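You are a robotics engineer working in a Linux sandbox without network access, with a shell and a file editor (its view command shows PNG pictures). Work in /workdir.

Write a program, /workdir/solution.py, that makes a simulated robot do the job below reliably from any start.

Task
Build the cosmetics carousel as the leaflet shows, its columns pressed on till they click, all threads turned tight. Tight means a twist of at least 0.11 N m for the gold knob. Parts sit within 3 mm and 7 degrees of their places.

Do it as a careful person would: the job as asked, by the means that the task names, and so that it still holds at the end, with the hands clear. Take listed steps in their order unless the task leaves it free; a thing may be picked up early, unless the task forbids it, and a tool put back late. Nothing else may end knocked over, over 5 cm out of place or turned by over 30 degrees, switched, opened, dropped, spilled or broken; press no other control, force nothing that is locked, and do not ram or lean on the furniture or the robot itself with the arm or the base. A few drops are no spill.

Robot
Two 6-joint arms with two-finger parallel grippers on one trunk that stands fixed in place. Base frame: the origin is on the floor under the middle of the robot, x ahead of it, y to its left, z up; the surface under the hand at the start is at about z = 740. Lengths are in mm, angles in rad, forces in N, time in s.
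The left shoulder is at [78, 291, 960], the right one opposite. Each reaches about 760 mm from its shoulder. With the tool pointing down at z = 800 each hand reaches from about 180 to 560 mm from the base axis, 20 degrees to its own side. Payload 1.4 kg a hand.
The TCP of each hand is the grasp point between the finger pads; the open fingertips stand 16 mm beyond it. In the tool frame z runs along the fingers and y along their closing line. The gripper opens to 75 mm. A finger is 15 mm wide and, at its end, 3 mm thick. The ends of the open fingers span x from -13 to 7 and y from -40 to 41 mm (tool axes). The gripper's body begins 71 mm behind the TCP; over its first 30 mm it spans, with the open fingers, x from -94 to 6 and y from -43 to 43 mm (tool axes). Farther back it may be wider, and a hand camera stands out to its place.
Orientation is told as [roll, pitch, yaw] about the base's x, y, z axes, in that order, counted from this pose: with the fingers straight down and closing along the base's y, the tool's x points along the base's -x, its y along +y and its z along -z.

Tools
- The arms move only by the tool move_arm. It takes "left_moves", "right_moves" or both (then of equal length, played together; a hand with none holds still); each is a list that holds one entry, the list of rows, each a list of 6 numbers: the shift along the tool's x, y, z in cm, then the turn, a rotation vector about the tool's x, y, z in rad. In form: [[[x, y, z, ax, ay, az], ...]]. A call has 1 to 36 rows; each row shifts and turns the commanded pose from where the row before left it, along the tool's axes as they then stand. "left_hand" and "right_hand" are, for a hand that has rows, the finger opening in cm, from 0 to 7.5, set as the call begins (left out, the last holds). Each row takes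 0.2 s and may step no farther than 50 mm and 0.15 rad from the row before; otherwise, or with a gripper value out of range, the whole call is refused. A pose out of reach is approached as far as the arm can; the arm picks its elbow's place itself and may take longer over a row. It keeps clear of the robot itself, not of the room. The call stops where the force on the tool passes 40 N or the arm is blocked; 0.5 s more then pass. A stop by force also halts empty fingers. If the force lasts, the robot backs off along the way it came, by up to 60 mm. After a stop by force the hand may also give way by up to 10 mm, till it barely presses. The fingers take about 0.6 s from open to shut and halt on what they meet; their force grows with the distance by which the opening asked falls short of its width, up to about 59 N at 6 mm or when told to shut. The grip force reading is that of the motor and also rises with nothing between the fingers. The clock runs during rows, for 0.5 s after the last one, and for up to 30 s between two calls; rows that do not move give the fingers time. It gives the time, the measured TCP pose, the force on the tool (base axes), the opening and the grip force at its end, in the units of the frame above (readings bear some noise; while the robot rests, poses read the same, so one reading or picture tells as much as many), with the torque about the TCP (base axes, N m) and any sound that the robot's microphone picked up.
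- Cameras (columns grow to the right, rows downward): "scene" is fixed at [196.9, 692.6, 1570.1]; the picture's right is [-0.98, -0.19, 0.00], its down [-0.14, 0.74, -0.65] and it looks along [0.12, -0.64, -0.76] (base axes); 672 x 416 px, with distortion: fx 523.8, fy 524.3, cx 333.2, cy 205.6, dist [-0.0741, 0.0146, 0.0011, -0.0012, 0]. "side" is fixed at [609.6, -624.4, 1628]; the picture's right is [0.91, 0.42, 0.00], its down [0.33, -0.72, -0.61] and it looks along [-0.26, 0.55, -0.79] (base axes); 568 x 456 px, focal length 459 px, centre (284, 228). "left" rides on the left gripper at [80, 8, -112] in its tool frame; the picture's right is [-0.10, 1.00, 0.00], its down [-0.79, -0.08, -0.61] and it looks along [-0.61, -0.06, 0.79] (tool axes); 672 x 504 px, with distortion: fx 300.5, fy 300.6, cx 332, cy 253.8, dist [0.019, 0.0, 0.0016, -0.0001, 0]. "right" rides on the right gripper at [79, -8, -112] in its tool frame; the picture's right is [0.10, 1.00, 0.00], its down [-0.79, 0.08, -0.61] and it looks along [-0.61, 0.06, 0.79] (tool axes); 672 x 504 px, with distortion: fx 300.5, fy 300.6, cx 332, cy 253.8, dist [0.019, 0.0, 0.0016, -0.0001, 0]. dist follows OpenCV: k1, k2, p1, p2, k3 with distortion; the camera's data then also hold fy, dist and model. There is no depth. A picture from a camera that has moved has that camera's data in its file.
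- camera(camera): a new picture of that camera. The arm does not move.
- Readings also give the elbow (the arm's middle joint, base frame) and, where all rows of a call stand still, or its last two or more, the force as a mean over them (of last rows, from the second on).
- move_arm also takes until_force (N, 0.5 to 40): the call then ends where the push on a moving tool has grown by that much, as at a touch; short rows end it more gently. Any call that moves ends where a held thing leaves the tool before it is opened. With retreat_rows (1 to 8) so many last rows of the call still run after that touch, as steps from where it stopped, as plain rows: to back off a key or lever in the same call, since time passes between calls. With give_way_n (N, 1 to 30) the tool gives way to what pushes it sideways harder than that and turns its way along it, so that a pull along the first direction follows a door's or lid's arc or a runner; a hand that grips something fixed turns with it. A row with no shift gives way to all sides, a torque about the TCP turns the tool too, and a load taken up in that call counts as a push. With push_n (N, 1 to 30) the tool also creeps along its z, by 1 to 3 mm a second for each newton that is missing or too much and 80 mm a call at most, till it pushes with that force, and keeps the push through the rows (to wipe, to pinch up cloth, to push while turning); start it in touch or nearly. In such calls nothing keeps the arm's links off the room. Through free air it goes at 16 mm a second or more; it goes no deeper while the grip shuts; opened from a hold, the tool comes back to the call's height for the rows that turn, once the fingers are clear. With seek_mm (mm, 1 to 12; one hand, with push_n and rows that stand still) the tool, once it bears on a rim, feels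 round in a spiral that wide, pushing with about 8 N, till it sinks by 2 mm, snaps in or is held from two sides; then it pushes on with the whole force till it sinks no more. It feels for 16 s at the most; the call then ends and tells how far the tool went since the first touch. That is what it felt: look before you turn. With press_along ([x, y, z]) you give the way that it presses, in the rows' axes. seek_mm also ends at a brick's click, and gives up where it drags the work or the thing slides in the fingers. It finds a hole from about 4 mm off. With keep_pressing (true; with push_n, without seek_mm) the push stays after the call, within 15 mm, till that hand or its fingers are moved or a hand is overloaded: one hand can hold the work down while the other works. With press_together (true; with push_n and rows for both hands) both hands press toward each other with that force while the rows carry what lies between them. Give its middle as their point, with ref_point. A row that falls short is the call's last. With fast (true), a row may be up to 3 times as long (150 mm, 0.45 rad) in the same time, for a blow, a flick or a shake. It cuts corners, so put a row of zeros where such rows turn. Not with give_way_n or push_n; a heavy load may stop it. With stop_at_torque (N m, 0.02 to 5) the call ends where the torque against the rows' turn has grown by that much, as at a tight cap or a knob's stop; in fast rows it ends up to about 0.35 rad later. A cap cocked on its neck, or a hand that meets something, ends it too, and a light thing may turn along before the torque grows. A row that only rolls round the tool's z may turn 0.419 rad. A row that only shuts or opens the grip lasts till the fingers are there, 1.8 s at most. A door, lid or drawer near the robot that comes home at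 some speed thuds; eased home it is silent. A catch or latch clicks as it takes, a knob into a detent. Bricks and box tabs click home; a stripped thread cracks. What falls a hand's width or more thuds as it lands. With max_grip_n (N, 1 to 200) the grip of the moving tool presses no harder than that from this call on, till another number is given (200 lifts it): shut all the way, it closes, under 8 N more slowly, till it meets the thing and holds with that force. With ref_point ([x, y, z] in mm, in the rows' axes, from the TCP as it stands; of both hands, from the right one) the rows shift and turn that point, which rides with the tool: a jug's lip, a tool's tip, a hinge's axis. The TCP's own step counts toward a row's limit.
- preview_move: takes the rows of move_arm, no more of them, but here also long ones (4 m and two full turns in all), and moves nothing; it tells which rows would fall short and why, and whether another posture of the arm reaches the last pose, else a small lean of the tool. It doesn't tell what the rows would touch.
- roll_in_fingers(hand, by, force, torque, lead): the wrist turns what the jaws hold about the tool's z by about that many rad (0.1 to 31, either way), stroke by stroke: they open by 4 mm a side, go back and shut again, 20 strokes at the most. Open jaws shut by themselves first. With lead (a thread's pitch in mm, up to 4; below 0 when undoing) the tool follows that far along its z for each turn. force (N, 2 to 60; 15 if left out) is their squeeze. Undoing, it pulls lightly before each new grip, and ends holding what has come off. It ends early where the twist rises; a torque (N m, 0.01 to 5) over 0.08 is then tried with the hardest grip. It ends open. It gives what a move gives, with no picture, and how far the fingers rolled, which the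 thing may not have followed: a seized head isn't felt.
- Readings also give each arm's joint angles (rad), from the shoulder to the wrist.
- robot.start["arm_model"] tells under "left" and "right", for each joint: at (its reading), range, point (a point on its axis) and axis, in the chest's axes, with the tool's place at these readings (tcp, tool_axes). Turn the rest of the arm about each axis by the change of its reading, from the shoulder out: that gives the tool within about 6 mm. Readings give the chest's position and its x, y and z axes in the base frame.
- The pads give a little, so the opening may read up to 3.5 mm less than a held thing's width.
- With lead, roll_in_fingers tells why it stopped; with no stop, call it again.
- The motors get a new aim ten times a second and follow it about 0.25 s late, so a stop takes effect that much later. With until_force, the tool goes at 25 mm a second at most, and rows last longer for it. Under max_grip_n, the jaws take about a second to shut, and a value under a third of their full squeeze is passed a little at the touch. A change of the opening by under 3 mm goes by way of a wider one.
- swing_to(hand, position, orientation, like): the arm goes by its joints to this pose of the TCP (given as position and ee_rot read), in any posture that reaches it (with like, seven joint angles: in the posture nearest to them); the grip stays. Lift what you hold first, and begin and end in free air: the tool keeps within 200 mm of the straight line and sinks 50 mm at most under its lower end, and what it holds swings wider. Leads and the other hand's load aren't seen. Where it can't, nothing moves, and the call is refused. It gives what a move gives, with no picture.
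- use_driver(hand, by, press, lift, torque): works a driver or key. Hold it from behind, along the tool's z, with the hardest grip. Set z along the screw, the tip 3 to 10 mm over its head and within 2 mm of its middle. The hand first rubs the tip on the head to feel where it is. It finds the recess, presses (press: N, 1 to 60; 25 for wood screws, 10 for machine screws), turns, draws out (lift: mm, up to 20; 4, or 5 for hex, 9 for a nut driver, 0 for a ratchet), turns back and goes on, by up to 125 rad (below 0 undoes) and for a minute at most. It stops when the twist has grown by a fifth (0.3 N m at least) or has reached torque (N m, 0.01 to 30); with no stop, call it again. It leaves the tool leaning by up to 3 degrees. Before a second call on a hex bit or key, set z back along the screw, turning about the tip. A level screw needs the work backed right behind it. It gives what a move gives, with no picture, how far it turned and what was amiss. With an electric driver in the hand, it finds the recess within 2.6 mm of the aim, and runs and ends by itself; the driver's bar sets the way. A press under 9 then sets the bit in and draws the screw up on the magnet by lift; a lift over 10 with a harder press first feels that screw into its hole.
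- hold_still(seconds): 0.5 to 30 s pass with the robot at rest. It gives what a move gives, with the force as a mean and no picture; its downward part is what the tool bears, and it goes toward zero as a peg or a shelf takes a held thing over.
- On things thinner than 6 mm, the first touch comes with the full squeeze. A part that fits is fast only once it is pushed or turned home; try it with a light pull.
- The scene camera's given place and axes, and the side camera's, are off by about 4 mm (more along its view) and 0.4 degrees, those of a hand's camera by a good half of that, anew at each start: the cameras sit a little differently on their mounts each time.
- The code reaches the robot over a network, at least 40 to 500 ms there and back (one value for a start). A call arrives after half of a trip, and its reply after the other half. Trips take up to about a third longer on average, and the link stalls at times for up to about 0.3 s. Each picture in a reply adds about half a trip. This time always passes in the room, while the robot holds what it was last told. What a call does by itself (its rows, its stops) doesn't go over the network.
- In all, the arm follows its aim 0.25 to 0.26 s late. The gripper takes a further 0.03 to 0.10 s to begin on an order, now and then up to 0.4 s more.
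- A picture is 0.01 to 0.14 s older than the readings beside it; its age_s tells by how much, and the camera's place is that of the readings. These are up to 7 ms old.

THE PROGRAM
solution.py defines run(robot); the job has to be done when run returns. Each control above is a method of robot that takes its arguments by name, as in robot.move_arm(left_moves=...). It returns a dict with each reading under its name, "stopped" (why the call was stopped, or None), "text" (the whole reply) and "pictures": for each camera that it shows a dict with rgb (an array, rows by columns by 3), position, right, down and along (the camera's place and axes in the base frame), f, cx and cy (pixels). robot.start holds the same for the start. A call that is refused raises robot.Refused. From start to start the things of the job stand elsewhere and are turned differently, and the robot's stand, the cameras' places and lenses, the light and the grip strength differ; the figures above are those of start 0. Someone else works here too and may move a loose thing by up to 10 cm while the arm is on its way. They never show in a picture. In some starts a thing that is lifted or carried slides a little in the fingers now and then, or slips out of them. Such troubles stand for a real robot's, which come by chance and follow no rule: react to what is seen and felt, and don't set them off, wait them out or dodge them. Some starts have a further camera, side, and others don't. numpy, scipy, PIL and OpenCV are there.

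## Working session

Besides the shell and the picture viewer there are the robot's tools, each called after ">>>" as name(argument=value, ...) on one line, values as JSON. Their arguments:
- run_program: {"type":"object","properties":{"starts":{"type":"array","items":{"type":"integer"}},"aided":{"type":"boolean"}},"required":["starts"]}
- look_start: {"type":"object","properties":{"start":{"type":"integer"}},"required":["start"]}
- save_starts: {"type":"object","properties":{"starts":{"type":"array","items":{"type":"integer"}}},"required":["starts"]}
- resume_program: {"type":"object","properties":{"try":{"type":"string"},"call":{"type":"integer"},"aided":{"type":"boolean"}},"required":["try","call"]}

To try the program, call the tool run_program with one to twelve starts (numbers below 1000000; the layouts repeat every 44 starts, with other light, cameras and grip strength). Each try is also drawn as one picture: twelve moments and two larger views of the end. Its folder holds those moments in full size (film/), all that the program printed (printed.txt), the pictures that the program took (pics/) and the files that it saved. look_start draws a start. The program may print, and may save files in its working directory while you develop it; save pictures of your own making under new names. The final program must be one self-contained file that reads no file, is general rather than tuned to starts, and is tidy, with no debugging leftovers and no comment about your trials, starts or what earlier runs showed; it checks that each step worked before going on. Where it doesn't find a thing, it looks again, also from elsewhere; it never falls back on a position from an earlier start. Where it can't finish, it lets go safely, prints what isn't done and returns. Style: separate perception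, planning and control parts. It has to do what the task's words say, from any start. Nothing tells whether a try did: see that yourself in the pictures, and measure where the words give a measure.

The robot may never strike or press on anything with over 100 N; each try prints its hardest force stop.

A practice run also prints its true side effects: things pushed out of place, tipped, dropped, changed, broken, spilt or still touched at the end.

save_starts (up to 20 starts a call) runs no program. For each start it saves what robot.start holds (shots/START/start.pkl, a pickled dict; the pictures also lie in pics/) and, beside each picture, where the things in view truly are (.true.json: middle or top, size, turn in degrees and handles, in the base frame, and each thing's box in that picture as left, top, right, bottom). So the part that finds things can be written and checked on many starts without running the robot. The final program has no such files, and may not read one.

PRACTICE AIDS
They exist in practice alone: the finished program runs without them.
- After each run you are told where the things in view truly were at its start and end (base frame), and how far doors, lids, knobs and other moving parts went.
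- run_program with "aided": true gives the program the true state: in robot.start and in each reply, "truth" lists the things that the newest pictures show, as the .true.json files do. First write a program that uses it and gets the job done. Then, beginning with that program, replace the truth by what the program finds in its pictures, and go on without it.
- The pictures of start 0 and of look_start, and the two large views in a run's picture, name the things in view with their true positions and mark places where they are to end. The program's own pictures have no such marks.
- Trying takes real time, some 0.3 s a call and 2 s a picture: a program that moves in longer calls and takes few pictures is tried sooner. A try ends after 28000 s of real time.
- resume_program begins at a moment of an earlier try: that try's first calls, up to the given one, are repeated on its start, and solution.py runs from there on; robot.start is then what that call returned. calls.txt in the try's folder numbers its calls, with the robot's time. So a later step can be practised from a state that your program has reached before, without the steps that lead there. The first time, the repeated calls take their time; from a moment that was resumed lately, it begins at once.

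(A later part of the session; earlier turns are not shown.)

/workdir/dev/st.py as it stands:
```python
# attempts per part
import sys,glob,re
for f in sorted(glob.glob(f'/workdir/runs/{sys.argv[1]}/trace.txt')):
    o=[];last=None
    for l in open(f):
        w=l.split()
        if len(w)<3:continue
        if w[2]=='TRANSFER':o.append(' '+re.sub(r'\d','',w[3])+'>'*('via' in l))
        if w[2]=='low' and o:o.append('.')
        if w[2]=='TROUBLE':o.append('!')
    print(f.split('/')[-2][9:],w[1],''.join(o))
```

>>> run_program(starts=[17622,17629,17638,17639,17641,17625,17630,17631,17635,17636,17640,17642])

```text
start 17622: the program ran to its end; ended at 868 s after 339 calls; force stops 0; side effects: none; picture: runs/021_start17622/film.png
truly, at the start (base frame, mm): carousel foot middle [575.0, -153.0, 766.0], turned -90.0 degrees; glide ring middle [540.0, -308.0, 752.0], turned -90.0 degrees; large round tray middle [644.0, 92.0, 764.0], turned -90.0 degrees; medium round tray middle [665.0, -408.0, 764.0], turned -90.0 degrees; small round tray middle [453.0, 190.0, 764.0], turned 146.0 degrees; brush plate middle [448.0, -466.0, 763.0], turned -41.0 degrees; tall divider middle [445.0, 12.0, 781.0], turned 0.0 degrees; tall divider middle [445.0, -22.0, 781.0], turned 0.0 degrees; tall divider middle [445.0, -56.0, 781.0], turned 0.0 degrees; tall divider middle [445.0, -90.0, 781.0], turned 0.0 degrees; low divider middle [445.0, -198.0, 769.0], turned 0.0 degrees; low divider middle [445.0, -232.0, 769.0], turned 0.0 degrees; low divider middle [445.0, -266.0, 769.0], turned 0.0 degrees; low divider middle [445.0, -300.0, 769.0], turned 0.0 degrees; long bamboo column middle [487.0, 75.0, 787.0], turned 111.0 degrees; short bamboo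 column middle [695.0, -299.0, 772.0], turned 74.0 degrees
truly, at the end (base frame, mm): carousel foot middle [575.0, -153.0, 766.0], turned -90.0 degrees; glide ring middle [575.0, -153.0, 768.0], turned -66.0 degrees; large round tray middle [575.0, -153.0, 788.0], turned 173.0 degrees; medium round tray middle [576.0, -153.0, 875.0], turned -98.0 degrees; small round tray middle [576.0, -153.0, 931.0], turned 83.0 degrees; brush plate middle [576.0, -153.0, 986.0], turned -7.0 degrees; tall divider middle [445.0, 12.0, 781.0], turned 0.0 degrees; tall divider middle [445.0, -22.0, 781.0], turned 0.0 degrees; tall divider middle [445.0, -56.0, 781.0], turned 0.0 degrees; tall divider middle [445.0, -90.0, 781.0], turned 0.0 degrees; low divider middle [445.0, -198.0, 769.0], turned 0.0 degrees; low divider middle [445.0, -232.0, 769.0], turned 0.0 degrees; low divider middle [445.0, -266.0, 769.0], turned 0.0 degrees; low divider middle [445.0, -300.0, 769.0], turned 0.0 degrees; long bamboo column middle [575.0, -153.0, 832.0], turned 83.0 degrees; short bamboo column middle [576.0, -153.0, 903.0], turned 82.0 degrees
Trying again: the fingers did not close on the gold knob.
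Trying again: the gold knob is not where it was.
Trying again: no hand can bring the gold knob to its place.
Trying again: no hand can bring the gold knob to its place.
Trying again: no hand can bring the gold knob to its place.
Trying again: no hand can bring the gold knob to its place.
Trying again: no hand can bring the gold knob to its place.
Trying again: no hand can bring the gold knob to its place.
Trying again: no hand can bring the gold knob to its place.
Stopped: the gold knob is not in its place. Not done: 1 x gold knob, tightening the knob.
real 1861 cpu 225 sim 868

start 17629: the program ran to its end; ended at 1268 s after 505 calls; force stops 0; side effects: none; picture: runs/021_start17629/film.png
truly, at the start (base frame, mm): carousel foot middle [522.0, -76.0, 766.0], turned -87.0 degrees; glide ring middle [590.0, -199.0, 752.0], turned 124.0 degrees; large round tray middle [583.0, 239.0, 764.0], turned 88.0 degrees; medium round tray middle [549.0, -389.0, 764.0], turned -9.0 degrees; small round tray middle [394.0, 285.0, 764.0], turned 169.0 degrees; brush plate middle [386.0, -341.0, 763.0], turned -4.0 degrees; tall divider middle [383.0, 83.0, 781.0], turned 3.0 degrees; tall divider middle [385.0, 49.0, 781.0], turned 3.0 degrees; tall divider middle [387.0, 15.0, 781.0], turned 3.0 degrees; tall divider middle [389.0, -19.0, 781.0], turned 3.0 degrees; low divider middle [395.0, -127.0, 769.0], turned 3.0 degrees; low divider middle [397.0, -161.0, 769.0], turned 3.0 degrees; low divider middle [399.0, -195.0, 769.0], turned 3.0 degrees; low divider middle [400.0, -229.0, 769.0], turned 3.0 degrees; long bamboo column middle [633.0, -86.0, 787.0], turned -147.0 degrees; short bamboo column middle [679.0, -19.0, 772.0], turned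 -77.0 degrees
truly, at the end (base frame, mm): carousel foot middle [523.0, -76.0, 766.0], turned -87.0 degrees; glide ring middle [523.0, -77.0, 768.0], turned 122.0 degrees; large round tray middle [523.0, -76.0, 788.0], turned 79.0 degrees; medium round tray middle [524.0, -77.0, 875.0], turned -11.0 degrees; small round tray middle [524.0, -77.0, 931.0], turned 79.0 degrees; brush plate middle [524.0, -77.0, 986.0], turned -11.0 degrees; tall divider middle [383.0, 82.0, 781.0], turned 3.0 degrees; tall divider middle [385.0, 48.0, 781.0], turned 3.0 degrees; tall divider middle [387.0, 15.0, 781.0], turned 3.0 degrees; tall divider middle [389.0, -19.0, 781.0], turned 3.0 degrees; low divider middle [395.0, -127.0, 769.0], turned 3.0 degrees; low divider middle [397.0, -161.0, 769.0], turned 3.0 degrees; low divider middle [399.0, -195.0, 769.0], turned 3.0 degrees; low divider middle [401.0, -229.0, 769.0], turned 3.0 degrees; long bamboo column middle [523.0, -76.0, 832.0], turned 169.0 degrees; short bamboo column middle [524.0, -77.0, 903.0], turned -11.0 degrees
The carousel is built: its columns have clicked and the knob is tight.
real 3779 cpu 76 sim 1268

start 17638: the program ran to its end; ended at 1467 s after 600 calls; force stops 0; side effects: none; picture: runs/021_start17638/film.png
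truly, at the start (base frame, mm): carousel foot middle [583.0, -15.0, 766.0], turned -170.0 degrees; glide ring middle [480.0, -185.0, 752.0], turned -90.0 degrees; large round tray middle [598.0, 254.0, 764.0], turned -139.0 degrees; medium round tray middle [626.0, -293.0, 764.0], turned -122.0 degrees; small round tray middle [398.0, 228.0, 764.0], turned -87.0 degrees; brush plate middle [421.0, -338.0, 763.0], turned -6.0 degrees; tall divider middle [385.0, 136.0, 781.0], turned 0.0 degrees; tall divider middle [385.0, 102.0, 781.0], turned 0.0 degrees; tall divider middle [385.0, 68.0, 781.0], turned 0.0 degrees; tall divider middle [385.0, 34.0, 781.0], turned 0.0 degrees; low divider middle [385.0, -74.0, 769.0], turned 0.0 degrees; low divider middle [385.0, -108.0, 769.0], turned 0.0 degrees; low divider middle [385.0, -142.0, 769.0], turned 0.0 degrees; low divider middle [385.0, -176.0, 769.0], turned 0.0 degrees; long bamboo column middle [565.0, 97.0, 787.0], turned -157.0 degrees; short bamboo column middle [721.0, -153.0, 754.0], turned -173.0 degrees
truly, at the end (base frame, mm): carousel foot middle [584.0, -15.0, 766.0], turned -170.0 degrees; glide ring middle [584.0, -15.0, 768.0], turned -77.0 degrees; large round tray middle [584.0, -14.0, 788.0], turned -78.0 degrees; medium round tray middle [584.0, -14.0, 875.0], turned -77.0 degrees; small round tray middle [583.0, -14.0, 931.0], turned -77.0 degrees; brush plate middle [583.0, -14.0, 986.0], turned 13.0 degrees; tall divider middle [385.0, 136.0, 781.0], turned 0.0 degrees; tall divider middle [385.0, 102.0, 781.0], turned 0.0 degrees; tall divider middle [385.0, 68.0, 781.0], turned 0.0 degrees; tall divider middle [385.0, 34.0, 781.0], turned 0.0 degrees; low divider middle [385.0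, -74.0, 769.0], turned 0.0 degrees; low divider middle [385.0, -108.0, 769.0], turned 0.0 degrees; low divider middle [385.0, -142.0, 769.0], turned 0.0 degrees; low divider middle [385.0, -176.0, 769.0], turned 0.0 degrees; long bamboo column middle [584.0, -14.0, 832.0], turned -78.0 degrees; short bamboo column middle [583.0, -14.0, 959.0], turned 103.0 degrees
The carousel is built: its columns have clicked and the knob is tight.
real 4273 cpu 115 sim 1466

start 17639: the program ran to its end; ended at 1232 s after 578 calls; force stops 0; side effects: none; picture: runs/021_start17639/film.png
truly, at the start (base frame, mm): carousel foot middle [517.0, -104.0, 766.0], turned -89.0 degrees; glide ring middle [580.0, -230.0, 752.0], turned -46.0 degrees; large round tray middle [602.0, 237.0, 764.0], turned 105.0 degrees; medium round tray middle [614.0, -356.0, 764.0], turned -89.0 degrees; small round tray middle [401.0, 232.0, 764.0], turned 1.0 degrees; brush plate middle [372.0, -409.0, 763.0], turned -42.0 degrees; tall divider middle [383.0, 59.0, 781.0], turned 1.0 degrees; tall divider middle [384.0, 25.0, 781.0], turned 1.0 degrees; tall divider middle [385.0, -9.0, 781.0], turned 1.0 degrees; tall divider middle [386.0, -43.0, 781.0], turned 1.0 degrees; low divider middle [389.0, -151.0, 769.0], turned 1.0 degrees; low divider middle [389.0, -185.0, 769.0], turned 1.0 degrees; low divider middle [390.0, -219.0, 769.0], turned 1.0 degrees; low divider middle [391.0, -253.0, 769.0], turned 1.0 degrees; long bamboo column middle [462.0, -266.0, 787.0], turned -103.0 degrees; short bamboo column middle [721.0, -154.0, 751.0], turned -148.0 degrees
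truly, at the end (base frame, mm): carousel foot middle [518.0, -104.0, 766.0], turned -89.0 degrees; glide ring middle [518.0, -104.0, 768.0], turned -20.0 degrees; large round tray middle [518.0, -104.0, 788.0], turned 84.0 degrees; medium round tray middle [518.0, -105.0, 875.0], turned -96.0 degrees; small round tray middle [518.0, -105.0, 931.0], turned -5.0 degrees; brush plate middle [518.0, -105.0, 986.0], turned -5.0 degrees; tall divider middle [383.0, 59.0, 781.0], turned 1.0 degrees; tall divider middle [384.0, 25.0, 781.0], turned 1.0 degrees; tall divider middle [385.0, -9.0, 781.0], turned 1.0 degrees; tall divider middle [386.0, -43.0, 781.0], turned 1.0 degrees; low divider middle [389.0, -151.0, 769.0], turned 1.0 degrees; low divider middle [389.0, -185.0, 769.0], turned 1.0 degrees; low divider middle [390.0, -219.0, 769.0], turned 1.0 degrees; low divider middle [391.0, -253.0, 769.0], turned 1.0 degrees; long bamboo column middle [518.0, -104.0, 832.0], turned -96.0 degrees; short bamboo column middle [518.0, -105.0, 959.0], turned -95.0 degrees
Trying again: the gold knob is not where it was.
The carousel is built: its columns have clicked and the knob is tight.
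real 3602 cpu 113 sim 1232

start 17641: the program ran to its end; ended at 1188 s after 561 calls; force stops 0; side effects: none; picture: runs/021_start17641/film.png
truly, at the start (base frame, mm): carousel foot middle [515.0, -30.0, 766.0], turned -90.0 degrees; glide ring middle [371.0, -243.0, 752.0], turned -133.0 degrees; large round tray middle [581.0, 251.0, 764.0], turned 95.0 degrees; medium round tray middle [642.0, -358.0, 764.0], turned 93.0 degrees; small round tray middle [367.0, 333.0, 764.0], turned 154.0 degrees; brush plate middle [445.0, -360.0, 763.0], turned 9.0 degrees; tall divider middle [385.0, 136.0, 781.0], turned 0.0 degrees; tall divider middle [385.0, 102.0, 781.0], turned 0.0 degrees; tall divider middle [385.0, 68.0, 781.0], turned 0.0 degrees; tall divider middle [385.0, 34.0, 781.0], turned 0.0 degrees; low divider middle [385.0, -74.0, 769.0], turned 0.0 degrees; low divider middle [385.0, -108.0, 769.0], turned 0.0 degrees; low divider middle [385.0, -142.0, 769.0], turned 0.0 degrees; low divider middle [385.0, -176.0, 769.0], turned 0.0 degrees; long bamboo column middle [466.0, 100.0, 787.0], turned -75.0 degrees; short bamboo column middle [715.0, 80.0, 764.0], turned -143.0 degrees
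truly, at the end (base frame, mm): carousel foot middle [515.0, -30.0, 766.0], turned -90.0 degrees; glide ring middle [515.0, -30.0, 768.0], turned -128.0 degrees; large round tray middle [515.0, -30.0, 788.0], turned 86.0 degrees; medium round tray middle [515.0, -31.0, 875.0], turned 86.0 degrees; small round tray middle [514.0, -31.0, 931.0], turned 85.0 degrees; brush plate middle [514.0, -31.0, 986.0], turned -5.0 degrees; tall divider middle [385.0, 136.0, 781.0], turned 0.0 degrees; tall divider middle [385.0, 102.0, 781.0], turned 0.0 degrees; tall divider middle [385.0, 68.0, 781.0], turned 0.0 degrees; tall divider middle [385.0, 34.0, 781.0], turned 0.0 degrees; low divider middle [385.0, -74.0, 769.0], turned 0.0 degrees; low divider middle [385.0, -108.0, 769.0], turned 0.0 degrees; low divider middle [385.0, -142.0, 769.0], turned 0.0 degrees; low divider middle [385.0, -176.0, 769.0], turned 0.0 degrees; long bamboo column middle [515.0, -30.0, 832.0], turned -94.0 degrees; short bamboo column middle [514.0, -31.0, 959.0], turned -95.0 degrees
Trying again: the right arm stopped: stopped in row 7 (right hand): the held thing left the tool; the commanded pose is now the measured one.
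The carousel is built: its columns have clicked and the knob is tight.
real 3720 cpu 78 sim 1188

start 17625: the program ran to its end; ended at 1530 s after 645 calls; force stops 0; side effects: org gallery is still touched; picture: runs/021_start17625/film.png
truly, at the start (base frame, mm): carousel foot middle [350.0, -38.0, 766.0], turned -90.0 degrees; glide ring middle [356.0, -177.0, 752.0], turned -100.0 degrees; large round tray middle [441.0, 222.0, 764.0], turned 67.0 degrees; medium round tray middle [479.0, -324.0, 764.0], turned 5.0 degrees; small round tray middle [230.0, 284.0, 764.0], turned -113.0 degrees; brush plate middle [261.0, -289.0, 763.0], turned 83.0 degrees; tall divider middle [221.0, 128.0, 781.0], turned 0.0 degrees; tall divider middle [221.0, 94.0, 781.0], turned 0.0 degrees; tall divider middle [221.0, 60.0, 781.0], turned 0.0 degrees; tall divider middle [220.0, 26.0, 781.0], turned 0.0 degrees; low divider middle [220.0, -82.0, 769.0], turned 0.0 degrees; low divider middle [220.0, -116.0, 769.0], turned 0.0 degrees; low divider middle [220.0, -150.0, 769.0], turned 0.0 degrees; low divider middle [220.0, -184.0, 769.0], turned 0.0 degrees; long bamboo column middle [560.0, -112.0, 779.0], turned 105.0 degrees; short bamboo column middle [514.0, -34.0, 772.0], turned 26.0 degrees
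truly, at the end (base frame, mm): carousel foot middle [350.0, -38.0, 766.0], turned -90.0 degrees; glide ring middle [351.0, -39.0, 768.0], turned -73.0 degrees; large round tray middle [350.0, -39.0, 788.0], turned -14.0 degrees; medium round tray middle [350.0, -39.0, 875.0], turned 76.0 degrees; small round tray middle [350.0, -39.0, 931.0], turned -14.0 degrees; brush plate middle [351.0, -39.0, 986.0], turned -104.0 degrees; tall divider middle [399.0, -51.0, 805.0], turned -14.0 degrees; tall divider middle [362.0, 9.0, 805.0], turned -104.0 degrees; tall divider middle [302.0, -27.0, 805.0], turned -14.0 degrees; tall divider middle [339.0, -87.0, 805.0], turned 76.0 degrees; low divider middle [312.0, -30.0, 879.0], turned -14.0 degrees; low divider middle [341.0, -78.0, 879.0], turned 76.0 degrees; low divider middle [388.0, -48.0, 879.0], turned -14.0 degrees; low divider middle [359.0, -1.0, 879.0], turned 76.0 degrees; long bamboo column middle [350.0, -39.0, 832.0], turned 166.0 degrees; short bamboo column middle [350.0, -39.0, 903.0], turned 76.0 degrees
Trying again: the large tray has slipped.
Stopped: . Not done: tightening the knob.
CAPPED
real 4323 cpu 92 sim 1530

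start 17630: the program ran to its end; ended at 892 s after 408 calls; force stops 0; side effects: none; picture: runs/021_start17630/film.png
truly, at the start (base frame, mm): carousel foot middle [389.0, -137.0, 766.0], turned -91.0 degrees; glide ring middle [330.0, -285.0, 752.0], turned -90.0 degrees; large round tray middle [435.0, 115.0, 764.0], turned -90.0 degrees; medium round tray middle [498.0, -399.0, 764.0], turned -171.0 degrees; small round tray middle [232.0, 193.0, 764.0], turned 102.0 degrees; brush plate middle [261.0, -446.0, 763.0], turned 164.0 degrees; tall divider middle [235.0, 36.0, 781.0], turned 0.0 degrees; tall divider middle [235.0, 2.0, 781.0], turned 0.0 degrees; tall divider middle [235.0, -32.0, 781.0], turned 0.0 degrees; tall divider middle [235.0, -66.0, 781.0], turned 0.0 degrees; low divider middle [235.0, -174.0, 769.0], turned 0.0 degrees; low divider middle [235.0, -208.0, 769.0], turned 0.0 degrees; low divider middle [235.0, -242.0, 769.0], turned 0.0 degrees; low divider middle [235.0, -276.0, 769.0], turned 0.0 degrees; long bamboo column middle [510.0, -71.0, 787.0], turned -176.0 degrees; short bamboo column middle [563.0, -221.0, 764.0], turned -80.0 degrees
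truly, at the end (base frame, mm): carousel foot middle [389.0, -137.0, 766.0], turned -92.0 degrees; glide ring middle [389.0, -136.0, 768.0], turned -73.0 degrees; large round tray middle [388.0, -137.0, 788.0], turned -159.0 degrees; medium round tray middle [388.0, -137.0, 875.0], turned -161.0 degrees; small round tray middle [388.0, -137.0, 931.0], turned 19.0 degrees; brush plate middle [387.0, -136.0, 986.0], turned -70.0 degrees; tall divider middle [235.0, 36.0, 781.0], turned 0.0 degrees; tall divider middle [235.0, 2.0, 781.0], turned 0.0 degrees; tall divider middle [235.0, -32.0, 781.0], turned 0.0 degrees; tall divider middle [235.0, -66.0, 781.0], turned 0.0 degrees; low divider middle [235.0, -174.0, 769.0], turned 0.0 degrees; low divider middle [235.0, -208.0, 769.0], turned 0.0 degrees; low divider middle [235.0, -242.0, 769.0], turned 0.0 degrees; low divider middle [235.0, -276.0, 769.0], turned 0.0 degrees; long bamboo column middle [388.0, -137.0, 832.0], turned -160.0 degrees; short bamboo column middle [388.0, -137.0, 959.0], turned -70.0 degrees
The carousel is built: its columns have clicked and the knob is tight.
real 2822 cpu 64 sim 892

start 17631: the program ran to its end; ended at 1124 s after 468 calls; force stops 0; side effects: none; picture: runs/021_start17631/film.png
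truly, at the start (base frame, mm): carousel foot middle [505.0, -88.0, 766.0], turned -90.0 degrees; glide ring middle [624.0, -60.0, 752.0], turned -10.0 degrees; large round tray middle [571.0, 179.0, 764.0], turned -168.0 degrees; medium round tray middle [635.0, -407.0, 764.0], turned -6.0 degrees; small round tray middle [358.0, 188.0, 764.0], turned 152.0 degrees; brush plate middle [449.0, -365.0, 763.0], turned 145.0 degrees; tall divider middle [374.0, 78.0, 781.0], turned 0.0 degrees; tall divider middle [374.0, 44.0, 781.0], turned 0.0 degrees; tall divider middle [374.0, 10.0, 781.0], turned 0.0 degrees; tall divider middle [375.0, -24.0, 781.0], turned 0.0 degrees; low divider middle [375.0, -132.0, 769.0], turned 0.0 degrees; low divider middle [375.0, -166.0, 769.0], turned 0.0 degrees; low divider middle [375.0, -200.0, 769.0], turned 0.0 degrees; low divider middle [375.0, -234.0, 769.0], turned 0.0 degrees; long bamboo column middle [567.0, 33.0, 787.0], turned -54.0 degrees; short bamboo column middle [677.0, -128.0, 772.0], turned 174.0 degrees
truly, at the end (base frame, mm): carousel foot middle [505.0, -88.0, 766.0], turned -90.0 degrees; glide ring middle [505.0, -87.0, 768.0], turned -9.0 degrees; large round tray middle [505.0, -87.0, 788.0], turned 175.0 degrees; medium round tray middle [505.0, -87.0, 875.0], turned -5.0 degrees; small round tray middle [505.0, -88.0, 931.0], turned 85.0 degrees; brush plate middle [505.0, -88.0, 986.0], turned 175.0 degrees; tall divider middle [374.0, 78.0, 781.0], turned 0.0 degrees; tall divider middle [375.0, 44.0, 781.0], turned 0.0 degrees; tall divider middle [375.0, 10.0, 781.0], turned 0.0 degrees; tall divider middle [375.0, -24.0, 781.0], turned 0.0 degrees; low divider middle [375.0, -132.0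, 769.0], turned 0.0 degrees; low divider middle [375.0, -166.0, 769.0], turned 0.0 degrees; low divider middle [375.0, -200.0, 769.0], turned 0.0 degrees; low divider middle [375.0, -234.0, 769.0], turned 0.0 degrees; long bamboo column middle [505.0, -87.0, 832.0], turned -95.0 degrees; short bamboo column middle [505.0, -88.0, 959.0], turned 175.0 degrees
The carousel is built: its columns have clicked and the knob is tight.
real 3419 cpu 76 sim 1124

start 17635: the program ran to its end; ended at 1013 s after 420 calls; force stops 0; side effects: none; picture: runs/021_start17635/film.png
truly, at the start (base frame, mm): carousel foot middle [425.0, -190.0, 766.0], turned 85.0 degrees; glide ring middle [578.0, -253.0, 752.0], turned -116.0 degrees; large round tray middle [509.0, 110.0, 764.0], turned -88.0 degrees; medium round tray middle [504.0, -420.0, 764.0], turned -22.0 degrees; small round tray middle [264.0, 216.0, 764.0], turned -164.0 degrees; brush plate middle [303.0, -375.0, 763.0], turned 39.0 degrees; tall divider middle [285.0, 36.0, 781.0], turned 0.0 degrees; tall divider middle [285.0, 2.0, 781.0], turned 0.0 degrees; tall divider middle [285.0, -32.0, 781.0], turned 0.0 degrees; tall divider middle [285.0, -66.0, 781.0], turned 0.0 degrees; low divider middle [285.0, -174.0, 769.0], turned 0.0 degrees; low divider middle [285.0, -208.0, 769.0], turned 0.0 degrees; low divider middle [285.0, -242.0, 769.0], turned 0.0 degrees; low divider middle [285.0, -276.0, 769.0], turned 0.0 degrees; long bamboo column middle [610.0, -149.0, 779.0], turned -22.0 degrees; short bamboo column middle [458.0, -66.0, 772.0], turned 52.0 degrees
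truly, at the end (base frame, mm): carousel foot middle [425.0, -190.0, 766.0], turned 85.0 degrees; glide ring middle [424.0, -190.0, 768.0], turned -97.0 degrees; large round tray middle [424.0, -190.0, 788.0], turned -161.0 degrees; medium round tray middle [424.0, -190.0, 875.0], turned 19.0 degrees; small round tray middle [424.0, -190.0, 931.0], turned 109.0 degrees; brush plate middle [423.0, -190.0, 986.0], turned 110.0 degrees; tall divider middle [285.0, 36.0, 781.0], turned 0.0 degrees; tall divider middle [285.0, 2.0, 781.0], turned 0.0 degrees; tall divider middle [285.0, -32.0, 781.0], turned 0.0 degrees; tall divider middle [285.0, -66.0, 781.0], turned 0.0 degrees; low divider middle [285.0, -174.0, 769.0], turned 0.0 degrees; low divider middle [285.0, -208.0, 769.0], turned 0.0 degrees; low divider middle [285.0, -242.0, 769.0], turned 0.0 degrees; low divider middle [285.0, -276.0, 769.0], turned 0.0 degrees; long bamboo column middle [424.0, -190.0, 832.0], turned 19.0 degrees; short bamboo column middle [424.0, -190.0, 903.0], turned 109.0 degrees
The carousel is built: its columns have clicked and the knob is tight.
real 3114 cpu 69 sim 1013

start 17636: the program ran to its end; ended at 1057 s after 447 calls; force stops 0; side effects: none; picture: runs/021_start17636/film.png
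truly, at the start (base frame, mm): carousel foot middle [465.0, -180.0, 766.0], turned -90.0 degrees; glide ring middle [450.0, -308.0, 752.0], turned 135.0 degrees; large round tray middle [539.0, 106.0, 764.0], turned -105.0 degrees; medium round tray middle [587.0, -493.0, 764.0], turned -65.0 degrees; small round tray middle [331.0, 172.0, 764.0], turned -160.0 degrees; brush plate middle [409.0, -462.0, 763.0], turned -16.0 degrees; tall divider middle [335.0, -14.0, 781.0], turned 0.0 degrees; tall divider middle [335.0, -48.0, 781.0], turned 0.0 degrees; tall divider middle [335.0, -82.0, 781.0], turned 0.0 degrees; tall divider middle [335.0, -116.0, 781.0], turned 0.0 degrees; low divider middle [335.0, -224.0, 769.0], turned 0.0 degrees; low divider middle [335.0, -258.0, 769.0], turned 0.0 degrees; low divider middle [335.0, -292.0, 769.0], turned 0.0 degrees; low divider middle [335.0, -326.0, 769.0], turned 0.0 degrees; long bamboo column middle [428.0, -57.0, 787.0], turned -112.0 degrees; short bamboo column middle [666.0, -159.0, 764.0], turned 77.0 degrees
truly, at the end (base frame, mm): carousel foot middle [465.0, -180.0, 766.0], turned -90.0 degrees; glide ring middle [466.0, -180.0, 768.0], turned 151.0 degrees; large round tray middle [466.0, -180.0, 788.0], turned -179.0 degrees; medium round tray middle [466.0, -180.0, 875.0], turned -89.0 degrees; small round tray middle [466.0, -179.0, 931.0], turned -179.0 degrees; brush plate middle [467.0, -180.0, 986.0], turned 0.0 degrees; tall divider middle [335.0, -14.0, 781.0], turned 0.0 degrees; tall divider middle [335.0, -48.0, 781.0], turned 0.0 degrees; tall divider middle [335.0, -82.0, 781.0], turned 0.0 degrees; tall divider middle [335.0, -116.0, 781.0], turned 0.0 degrees; low divider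 middle [335.0, -224.0, 769.0], turned 0.0 degrees; low divider middle [335.0, -258.0, 769.0], turned 0.0 degrees; low divider middle [335.0, -292.0, 769.0], turned 0.0 degrees; low divider middle [335.0, -326.0, 769.0], turned 0.0 degrees; long bamboo column middle [466.0, -180.0, 832.0], turned -180.0 degrees; short bamboo column middle [466.0, -180.0, 903.0], turned 1.0 degrees
The carousel is built: its columns have clicked and the knob is tight.
real 3194 cpu 89 sim 1057

start 17640: the program ran to its end; ended at 980 s after 445 calls; force stops 0; side effects: none; picture: runs/021_start17640/film.png
truly, at the start (base frame, mm): carousel foot middle [428.0, -50.0, 766.0], turned -89.0 degrees; glide ring middle [558.0, -65.0, 752.0], turned -107.0 degrees; large round tray middle [496.0, 289.0, 764.0], turned 61.0 degrees; medium round tray middle [546.0, -335.0, 764.0], turned 100.0 degrees; small round tray middle [299.0, 288.0, 764.0], turned -167.0 degrees; brush plate middle [379.0, -303.0, 763.0], turned 4.0 degrees; tall divider middle [295.0, 115.0, 781.0], turned 1.0 degrees; tall divider middle [296.0, 81.0, 781.0], turned 1.0 degrees; tall divider middle [296.0, 47.0, 781.0], turned 1.0 degrees; tall divider middle [297.0, 13.0, 781.0], turned 1.0 degrees; low divider middle [298.0, -95.0, 769.0], turned 1.0 degrees; low divider middle [299.0, -129.0, 769.0], turned 1.0 degrees; low divider middle [299.0, -163.0, 769.0], turned 1.0 degrees; low divider middle [299.0, -197.0, 769.0], turned 1.0 degrees; long bamboo column middle [310.0, 181.0, 787.0], turned -122.0 degrees; short bamboo column middle [381.0, 66.0, 772.0], turned -115.0 degrees
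truly, at the end (base frame, mm): carousel foot middle [428.0, -50.0, 766.0], turned -89.0 degrees; glide ring middle [428.0, -50.0, 768.0], turned -110.0 degrees; large round tray middle [428.0, -50.0, 788.0], turned 24.0 degrees; medium round tray middle [428.0, -50.0, 875.0], turned 114.0 degrees; small round tray middle [428.0, -50.0, 931.0], turned -155.0 degrees; brush plate middle [427.0, -51.0, 986.0], turned 25.0 degrees; tall divider middle [295.0, 115.0, 781.0], turned 1.0 degrees; tall divider middle [296.0, 81.0, 781.0], turned 1.0 degrees; tall divider middle [296.0, 47.0, 781.0], turned 1.0 degrees; tall divider middle [297.0, 13.0, 781.0], turned 1.0 degrees; low divider middle [298.0, -95.0, 769.0], turned 1.0 degrees; low divider middle [299.0, -129.0, 769.0], turned 1.0 degrees; low divider middle [299.0, -163.0, 769.0], turned 1.0 degrees; low divider middle [300.0, -197.0, 769.0], turned 1.0 degrees; long bamboo column middle [428.0, -50.0, 832.0], turned -156.0 degrees; short bamboo column middle [428.0, -50.0, 903.0], turned -155.0 degrees
Trying again: the fingers did not close on the short column.
Stopped: not seen in place: brush plate. Not done: the final check.
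real 2962 cpu 67 sim 980

start 17642: the program ran to its end; ended at 999 s after 421 calls; force stops 0; side effects: none; picture: runs/021_start17642/film.png
truly, at the start (base frame, mm): carousel foot middle [445.0, -171.0, 766.0], turned 176.0 degrees; glide ring middle [382.0, -297.0, 752.0], turned -89.0 degrees; large round tray middle [483.0, 193.0, 764.0], turned 2.0 degrees; medium round tray middle [514.0, -473.0, 764.0], turned -4.0 degrees; small round tray middle [280.0, 196.0, 764.0], turned -26.0 degrees; brush plate middle [338.0, -428.0, 763.0], turned -155.0 degrees; tall divider middle [282.0, 23.0, 781.0], turned 1.0 degrees; tall divider middle [283.0, -11.0, 781.0], turned 1.0 degrees; tall divider middle [283.0, -45.0, 781.0], turned 1.0 degrees; tall divider middle [284.0, -79.0, 781.0], turned 1.0 degrees; low divider middle [285.0, -187.0, 769.0], turned 1.0 degrees; low divider middle [286.0, -221.0, 769.0], turned 1.0 degrees; low divider middle [287.0, -255.0, 769.0], turned 1.0 degrees; low divider middle [287.0, -289.0, 769.0], turned 1.0 degrees; long bamboo column middle [559.0, -346.0, 787.0], turned 50.0 degrees; short bamboo column middle [489.0, -288.0, 772.0], turned 76.0 degrees
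truly, at the end (base frame, mm): carousel foot middle [445.0, -171.0, 766.0], turned 176.0 degrees; glide ring middle [445.0, -171.0, 768.0], turned -78.0 degrees; large round tray middle [445.0, -171.0, 788.0], turned -92.0 degrees; medium round tray middle [446.0, -172.0, 875.0], turned -2.0 degrees; small round tray middle [446.0, -172.0, 931.0], turned -93.0 degrees; brush plate middle [446.0, -172.0, 986.0], turned -93.0 degrees; tall divider middle [282.0, 23.0, 781.0], turned 1.0 degrees; tall divider middle [283.0, -11.0, 781.0], turned 1.0 degrees; tall divider middle [283.0, -45.0, 781.0], turned 1.0 degrees; tall divider middle [284.0, -79.0, 781.0], turned 1.0 degrees; low divider middle [286.0, -187.0, 769.0], turned 1.0 degrees; low divider middle [286.0, -221.0, 769.0], turned 1.0 degrees; low divider middle [287.0, -255.0, 769.0], turned 1.0 degrees; low divider middle [287.0, -289.0, 769.0], turned 1.0 degrees; long bamboo column middle [445.0, -171.0, 832.0], turned 88.0 degrees; short bamboo column middle [446.0, -172.0, 903.0], turned 87.0 degrees
The carousel is built: its columns have clicked and the knob is tight.
real 3022 cpu 66 sim 998
```

```bash
cd /workdir; python dev/st.py 'runs/021_*'; cat dev/src/g_job.py
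```

```text
# ======================================================================================
# The job
# ======================================================================================

TRIES = 7  # for each step


@dataclass
class Joint:
    """One step of the leaflet: parts of one kind go onto a base."""
    kind: Kind
    seats: np.ndarray  # where they belong, in the base's axes
    depth: float  # how far they slide in
    play: float  # how far off they may be and still go in
    girth: float  # how far from their axis that play is measured; 0 if they are round there
    base: Thing = None


def groove_seats(radius):
    return turn(Z, np.arange(4) * QUARTER) @ shift([radius, 0, 3])


LEAFLET = [
    Joint(RING, rise([16]), 20, 2.0, 0),
    Joint(LARGE_TRAY, rise([24]), 12, 1.5, 0),
    Joint(TALL_DIVIDER, groove_seats(49.6), 11.7, 0.7, 30),
    Joint(LONG_COLUMN, rise([19]), 14, 1.5, 20),
    Joint(MEDIUM_TRAY, rise([65]), 14, 1.5, 20),
    Joint(LOW_DIVIDER, groove_seats(39.6), 11.7, 0.7, 25),
    Joint(SHORT_COLUMN, rise([19]), 14, 1.5, 20),
    Joint(SMALL_TRAY, rise([35]), 14, 1.5, 20),
    Joint(SHORT_COLUMN, rise([19]), 14, 1.5, 20),
    Joint(PLATE, rise([35]), 14, 1.5, 20),
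    Joint(KNOB, rise([KNOB_SEAT + THREAD_LENGTH]), 3.5, 1.0, 0),
]
CLEARED_BEFORE = {LARGE_TRAY: (*COLUMNS, MEDIUM_TRAY, SMALL_TRAY, PLATE, KNOB), MEDIUM_TRAY: (LOW_DIVIDER,)}


def room_filled(joints):
    """The room that the parts of these steps fill, however the carousel is turned."""
    base, room = np.eye(4), Shape()
    for joint in joints:
        corners = placed(base @ joint.seats[0], joint.kind.shape.corners)
        room.tube(0, norm(corners[:, :2]).max(), corners[:, 2].min(), corners[:, 2].max())
        base = base if joint.kind in ASIDE else base @ joint.seats[0]
    return room.done()


class Job:
    def __init__(self, robot):
        self.hands, self.refused = Hands(robot), robot.Refused
        self.scene, self.planner = self.hands.scene, self.hands.planner
        self.foot = self.scene.add(FOOT)
        for kind in (LARGE_TRAY, MEDIUM_TRAY, PLATE):
            self.scene.add(kind)
        for rack_kind, kind in ((TALL_RACK, TALL_DIVIDER), (LOW_RACK, LOW_DIVIDER)):
            rack = self.scene.add(rack_kind)
            for y in (-51, -17, 17, 51):
                self.scene.add(kind, rack, shift([0, y, 3.6]))
        for kind in (SMALL_TRAY, RING, LONG_COLUMN, SHORT_COLUMN, SHORT_COLUMN, KNOB):
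            self.scene.add(kind)

    def next_joint(self):
        """The first step of the leaflet that is not done, with the seats that are still free."""
        base = self.foot
        for joint in LEAFLET:
            riders = [thing for thing in self.scene.things if thing.base is base and thing.kind is joint.kind]
            free = [seat for seat in joint.seats if all(norm(origin(seat - rider.seat)) > 10 for rider in riders)]
            if free:
                return replace(joint, base=base, seats=np.array(free))
            base = base if joint.kind in ASIDE else riders[0]
        return None

    def loose(self, kind):
        """The parts of a kind that are not built in: first a held one, then by their distance from the foot."""
        parts = [thing for thing in self.scene.things if thing.kind is kind and thing not in self.scene.stack(self.foot)]
        return sorted(parts, key=lambda part: np.inf if part.pose is None else
                      0 if part.holder else norm(origin(part.pose - self.foot.pose)))

    def relocate(self, thing):
        """Finds a lost thing again, and first what it sat on if that is lost too."""
        eyes = []
        while thing.lost and thing.base and thing.pose is not None and len(eyes) < 2:
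            side = self.hands.free_side(origin(thing.pose))
            eyes.append(self.hands.views[side].eye)
            self.hands.look_closer(side, thing, eyes)
        if thing.base and thing.base.lost and (thing.lost or not thing.seen):
            self.relocate(thing.base)
        if thing.lost and thing.base and thing.kind is LARGE_TRAY:
            self.hands.find(self.foot)
        if thing.lost and not thing.holder:
            thing.base = None
            self.hands.find(thing)

    def move_aside(self, thing, suits=lambda place: True):
        """Sets a part down where it is out of the way; tells whether there was such a place."""
        for transfer in self.planner.asides(thing, (room_filled(LEAFLET), self.foot.pose)):
            if suits(transfer.stopover):
                self.hands.take(thing, transfer)
                self.hands.set_down(thing, [transfer.stopover])
                return True
        return False

    def clear_site(self, kinds):
        """Moves aside the parts of these kinds that the growing carousel would cover or hem in."""
        for count, joint in enumerate(LEAFLET):
            for thing in self.loose(joint.kind) if joint.kind in kinds else ():
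                with suppress(Trouble):
                    self.relocate(thing)
                tower = room_filled(LEAFLET[:count + (joint.kind in DIVIDERS)]), self.foot.pose
                if not thing.lost and self.planner.in_the_way(thing, tower):
                    self.move_aside(thing)

    def make_room(self, thing, goals, lift):
        """Moves aside a loose part that keeps the hands from a thing or its goals; tells whether it did."""
        others = [other for other in self.scene.things
                  if not other.lost and not other.base and other.kind.hold and other not in (thing, self.foot)]
        others.sort(key=lambda other: norm(origin(other.pose - thing.pose)) - other.shape.size)
        gone = {}
        while others and not self.planner.feasible(thing, goals, lift, gone):
            gone[others.pop(0)] = None
        if not gone or not self.planner.feasible(thing, goals, lift, gone):
            return False
        hindrance = list(gone)[-1]
        return self.move_aside(hindrance, lambda place: self.planner.feasible(thing, goals, lift, gone | {hindrance: place}))

    def fetch(self, joint):
        """Picks up a part for the joint. Gives it, or None if it had to be set down for a new grip."""
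        lift = joint.depth + 15
        for thing in self.loose(joint.kind):
            self.relocate(thing)
            carousel = [part for part in self.scene.stack(self.foot) if part.kind not in (FOOT, RING)]
            carousel.sort(key=lambda part: part is not joint.base)
            for _ in range(4 if carousel else 0):
                turning = self.planner.turning(thing, joint.base.pose @ joint.seats, lift, carousel)
                if not turning:
                    break
                self.hands.turn_carousel(carousel, *turning)
            if thing.holder:
                return thing
            transfer = self.planner.transfer(thing, joint.base.pose @ joint.seats, lift)
            if transfer:
                self.hands.take(thing, transfer)
                if transfer.stopover is None:
                    return thing
                return self.hands.set_down(thing, [transfer.stopover])
        for thing in self.loose(joint.kind):
            if self.make_room(thing, joint.base.pose @ joint.seats, lift):
                return None
            thing.misses += 2
        raise Trouble(f"no hand can bring the {joint.kind.name} to its place")

    def mount(self, joint):
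        """Puts one more part of the joint's kind in its place."""
        self.relocate(joint.base)
        if not self.loose(joint.kind)[0].holder:
            for rider in self.scene.stack(joint.base)[1:]:
                if rider.lost or not rider.seated:
                    self.hands.check_seat(self.hands.free_side(origin(rider.pose)), rider)
            self.clear_site(CLEARED_BEFORE.get(joint.kind, ()))
        thing = self.fetch(joint)
        if thing:
            self.hands.push_home(thing, joint, self.hands.fit(thing, joint))

    def free_hands(self, keep=None):
        """Sets down whatever the hands hold, unless it is of the kind to keep."""
        for thing in filter(None, map(self.scene.held, SIDES)):
            if thing.kind is not keep:
                self.hands.set_down(thing, self.planner.stopovers(thing))

    def tighten(self):
        """Screws the knob tight, then makes sure that this has left all the joints pressed home."""
        knob = next(part for part in self.scene.stack(self.foot) if part.kind is KNOB)
        if knob.lost:
            knob.base, self.hands.screwed, self.hands.tight = None, 0.0, False
            raise Trouble("the gold knob has come off")
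        if not self.hands.tight:
            plan = self.planner.screwing(knob)
            if plan is None:
                raise Trouble("the hands can't both hold the carousel and turn the gold knob")
            self.hands.screw_on(knob, *plan)
        costs, transfers = self.planner.options(knob, knob.pose[None], 0)
        self.hands.press_down(knob, transfers[costs.argmin()])

    def inspect(self):
        """Looks at the finished carousel from both sides; raises Trouble if a part is out of its place."""
        built = self.scene.stack(self.foot)[1:]
        for part in built:
            self.scene.loosen(self.scene.stack(part), [0.3, 0.3, 0.3, 0.005, 0.005, 0.005])
        for side in SIDES:
            self.hands.park(OTHER[side])
            self.hands.look_closer(side, next(part for part in built if part.kind is MEDIUM_TRAY), [])
        amiss = {part.kind.name for part in built if part.lost or not part.seated}
        amiss |= {part.kind.name for part in built if part.kind is KNOB and part.seat[2, 3] > KNOB_SEAT + 2}
        if amiss:
            raise Trouble(f"not seen in place: {', '.join(sorted(amiss))}")

    def build(self):
        """Works through the leaflet, trying each step anew when it goes wrong."""
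        tries = Counter()
        while True:
            joint = self.next_joint()
            step = joint and (joint.base, joint.kind, len(joint.seats))
            tries[step] += 1
            if tries[step] > TRIES:
                raise Trouble(f"the {joint.kind.name} is not in its place" if joint else "the gold knob is not tight")
            try:
                if not joint:
                    return self.tighten()
                self.free_hands(keep=joint.kind if tries[step] % 3 or joint.kind in DIVIDERS else None)
                self.mount(joint)
            except (Trouble, self.refused) as trouble:
                print(f"Trying again: {trouble}.")
                self.hands.recover()

    def undone(self):
        """What is still missing, in words."""
        kinds = dict.fromkeys(joint.kind for joint in LEAFLET)
        missing = [f"{len(self.loose(kind))} x {kind.name}" for kind in kinds if self.loose(kind)]
        return ", ".join(missing + ["tightening the knob"] * (not self.hands.tight)) or "the final check"

    def stand_back(self):
        """Leaves the hands empty and away from the work."""
        with suppress(Trouble, self.refused):
            self.hands.recover()
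            self.free_hands()
        for side in 2 * list(SIDES):
            with suppress(Trouble, self.refused):
                self.hands.park(side)


def run(robot):
    job = Job(robot)
    try:
        job.hands.survey()
        job.build()
        job.inspect()
        print("The carousel is built: its columns have clicked and the knob is tight.")
    except Exception as trouble:
        print(f"Stopped: {trouble}. Not done: {job.undone()}.")
    if job.scene.mat:
        job.stand_back()
```

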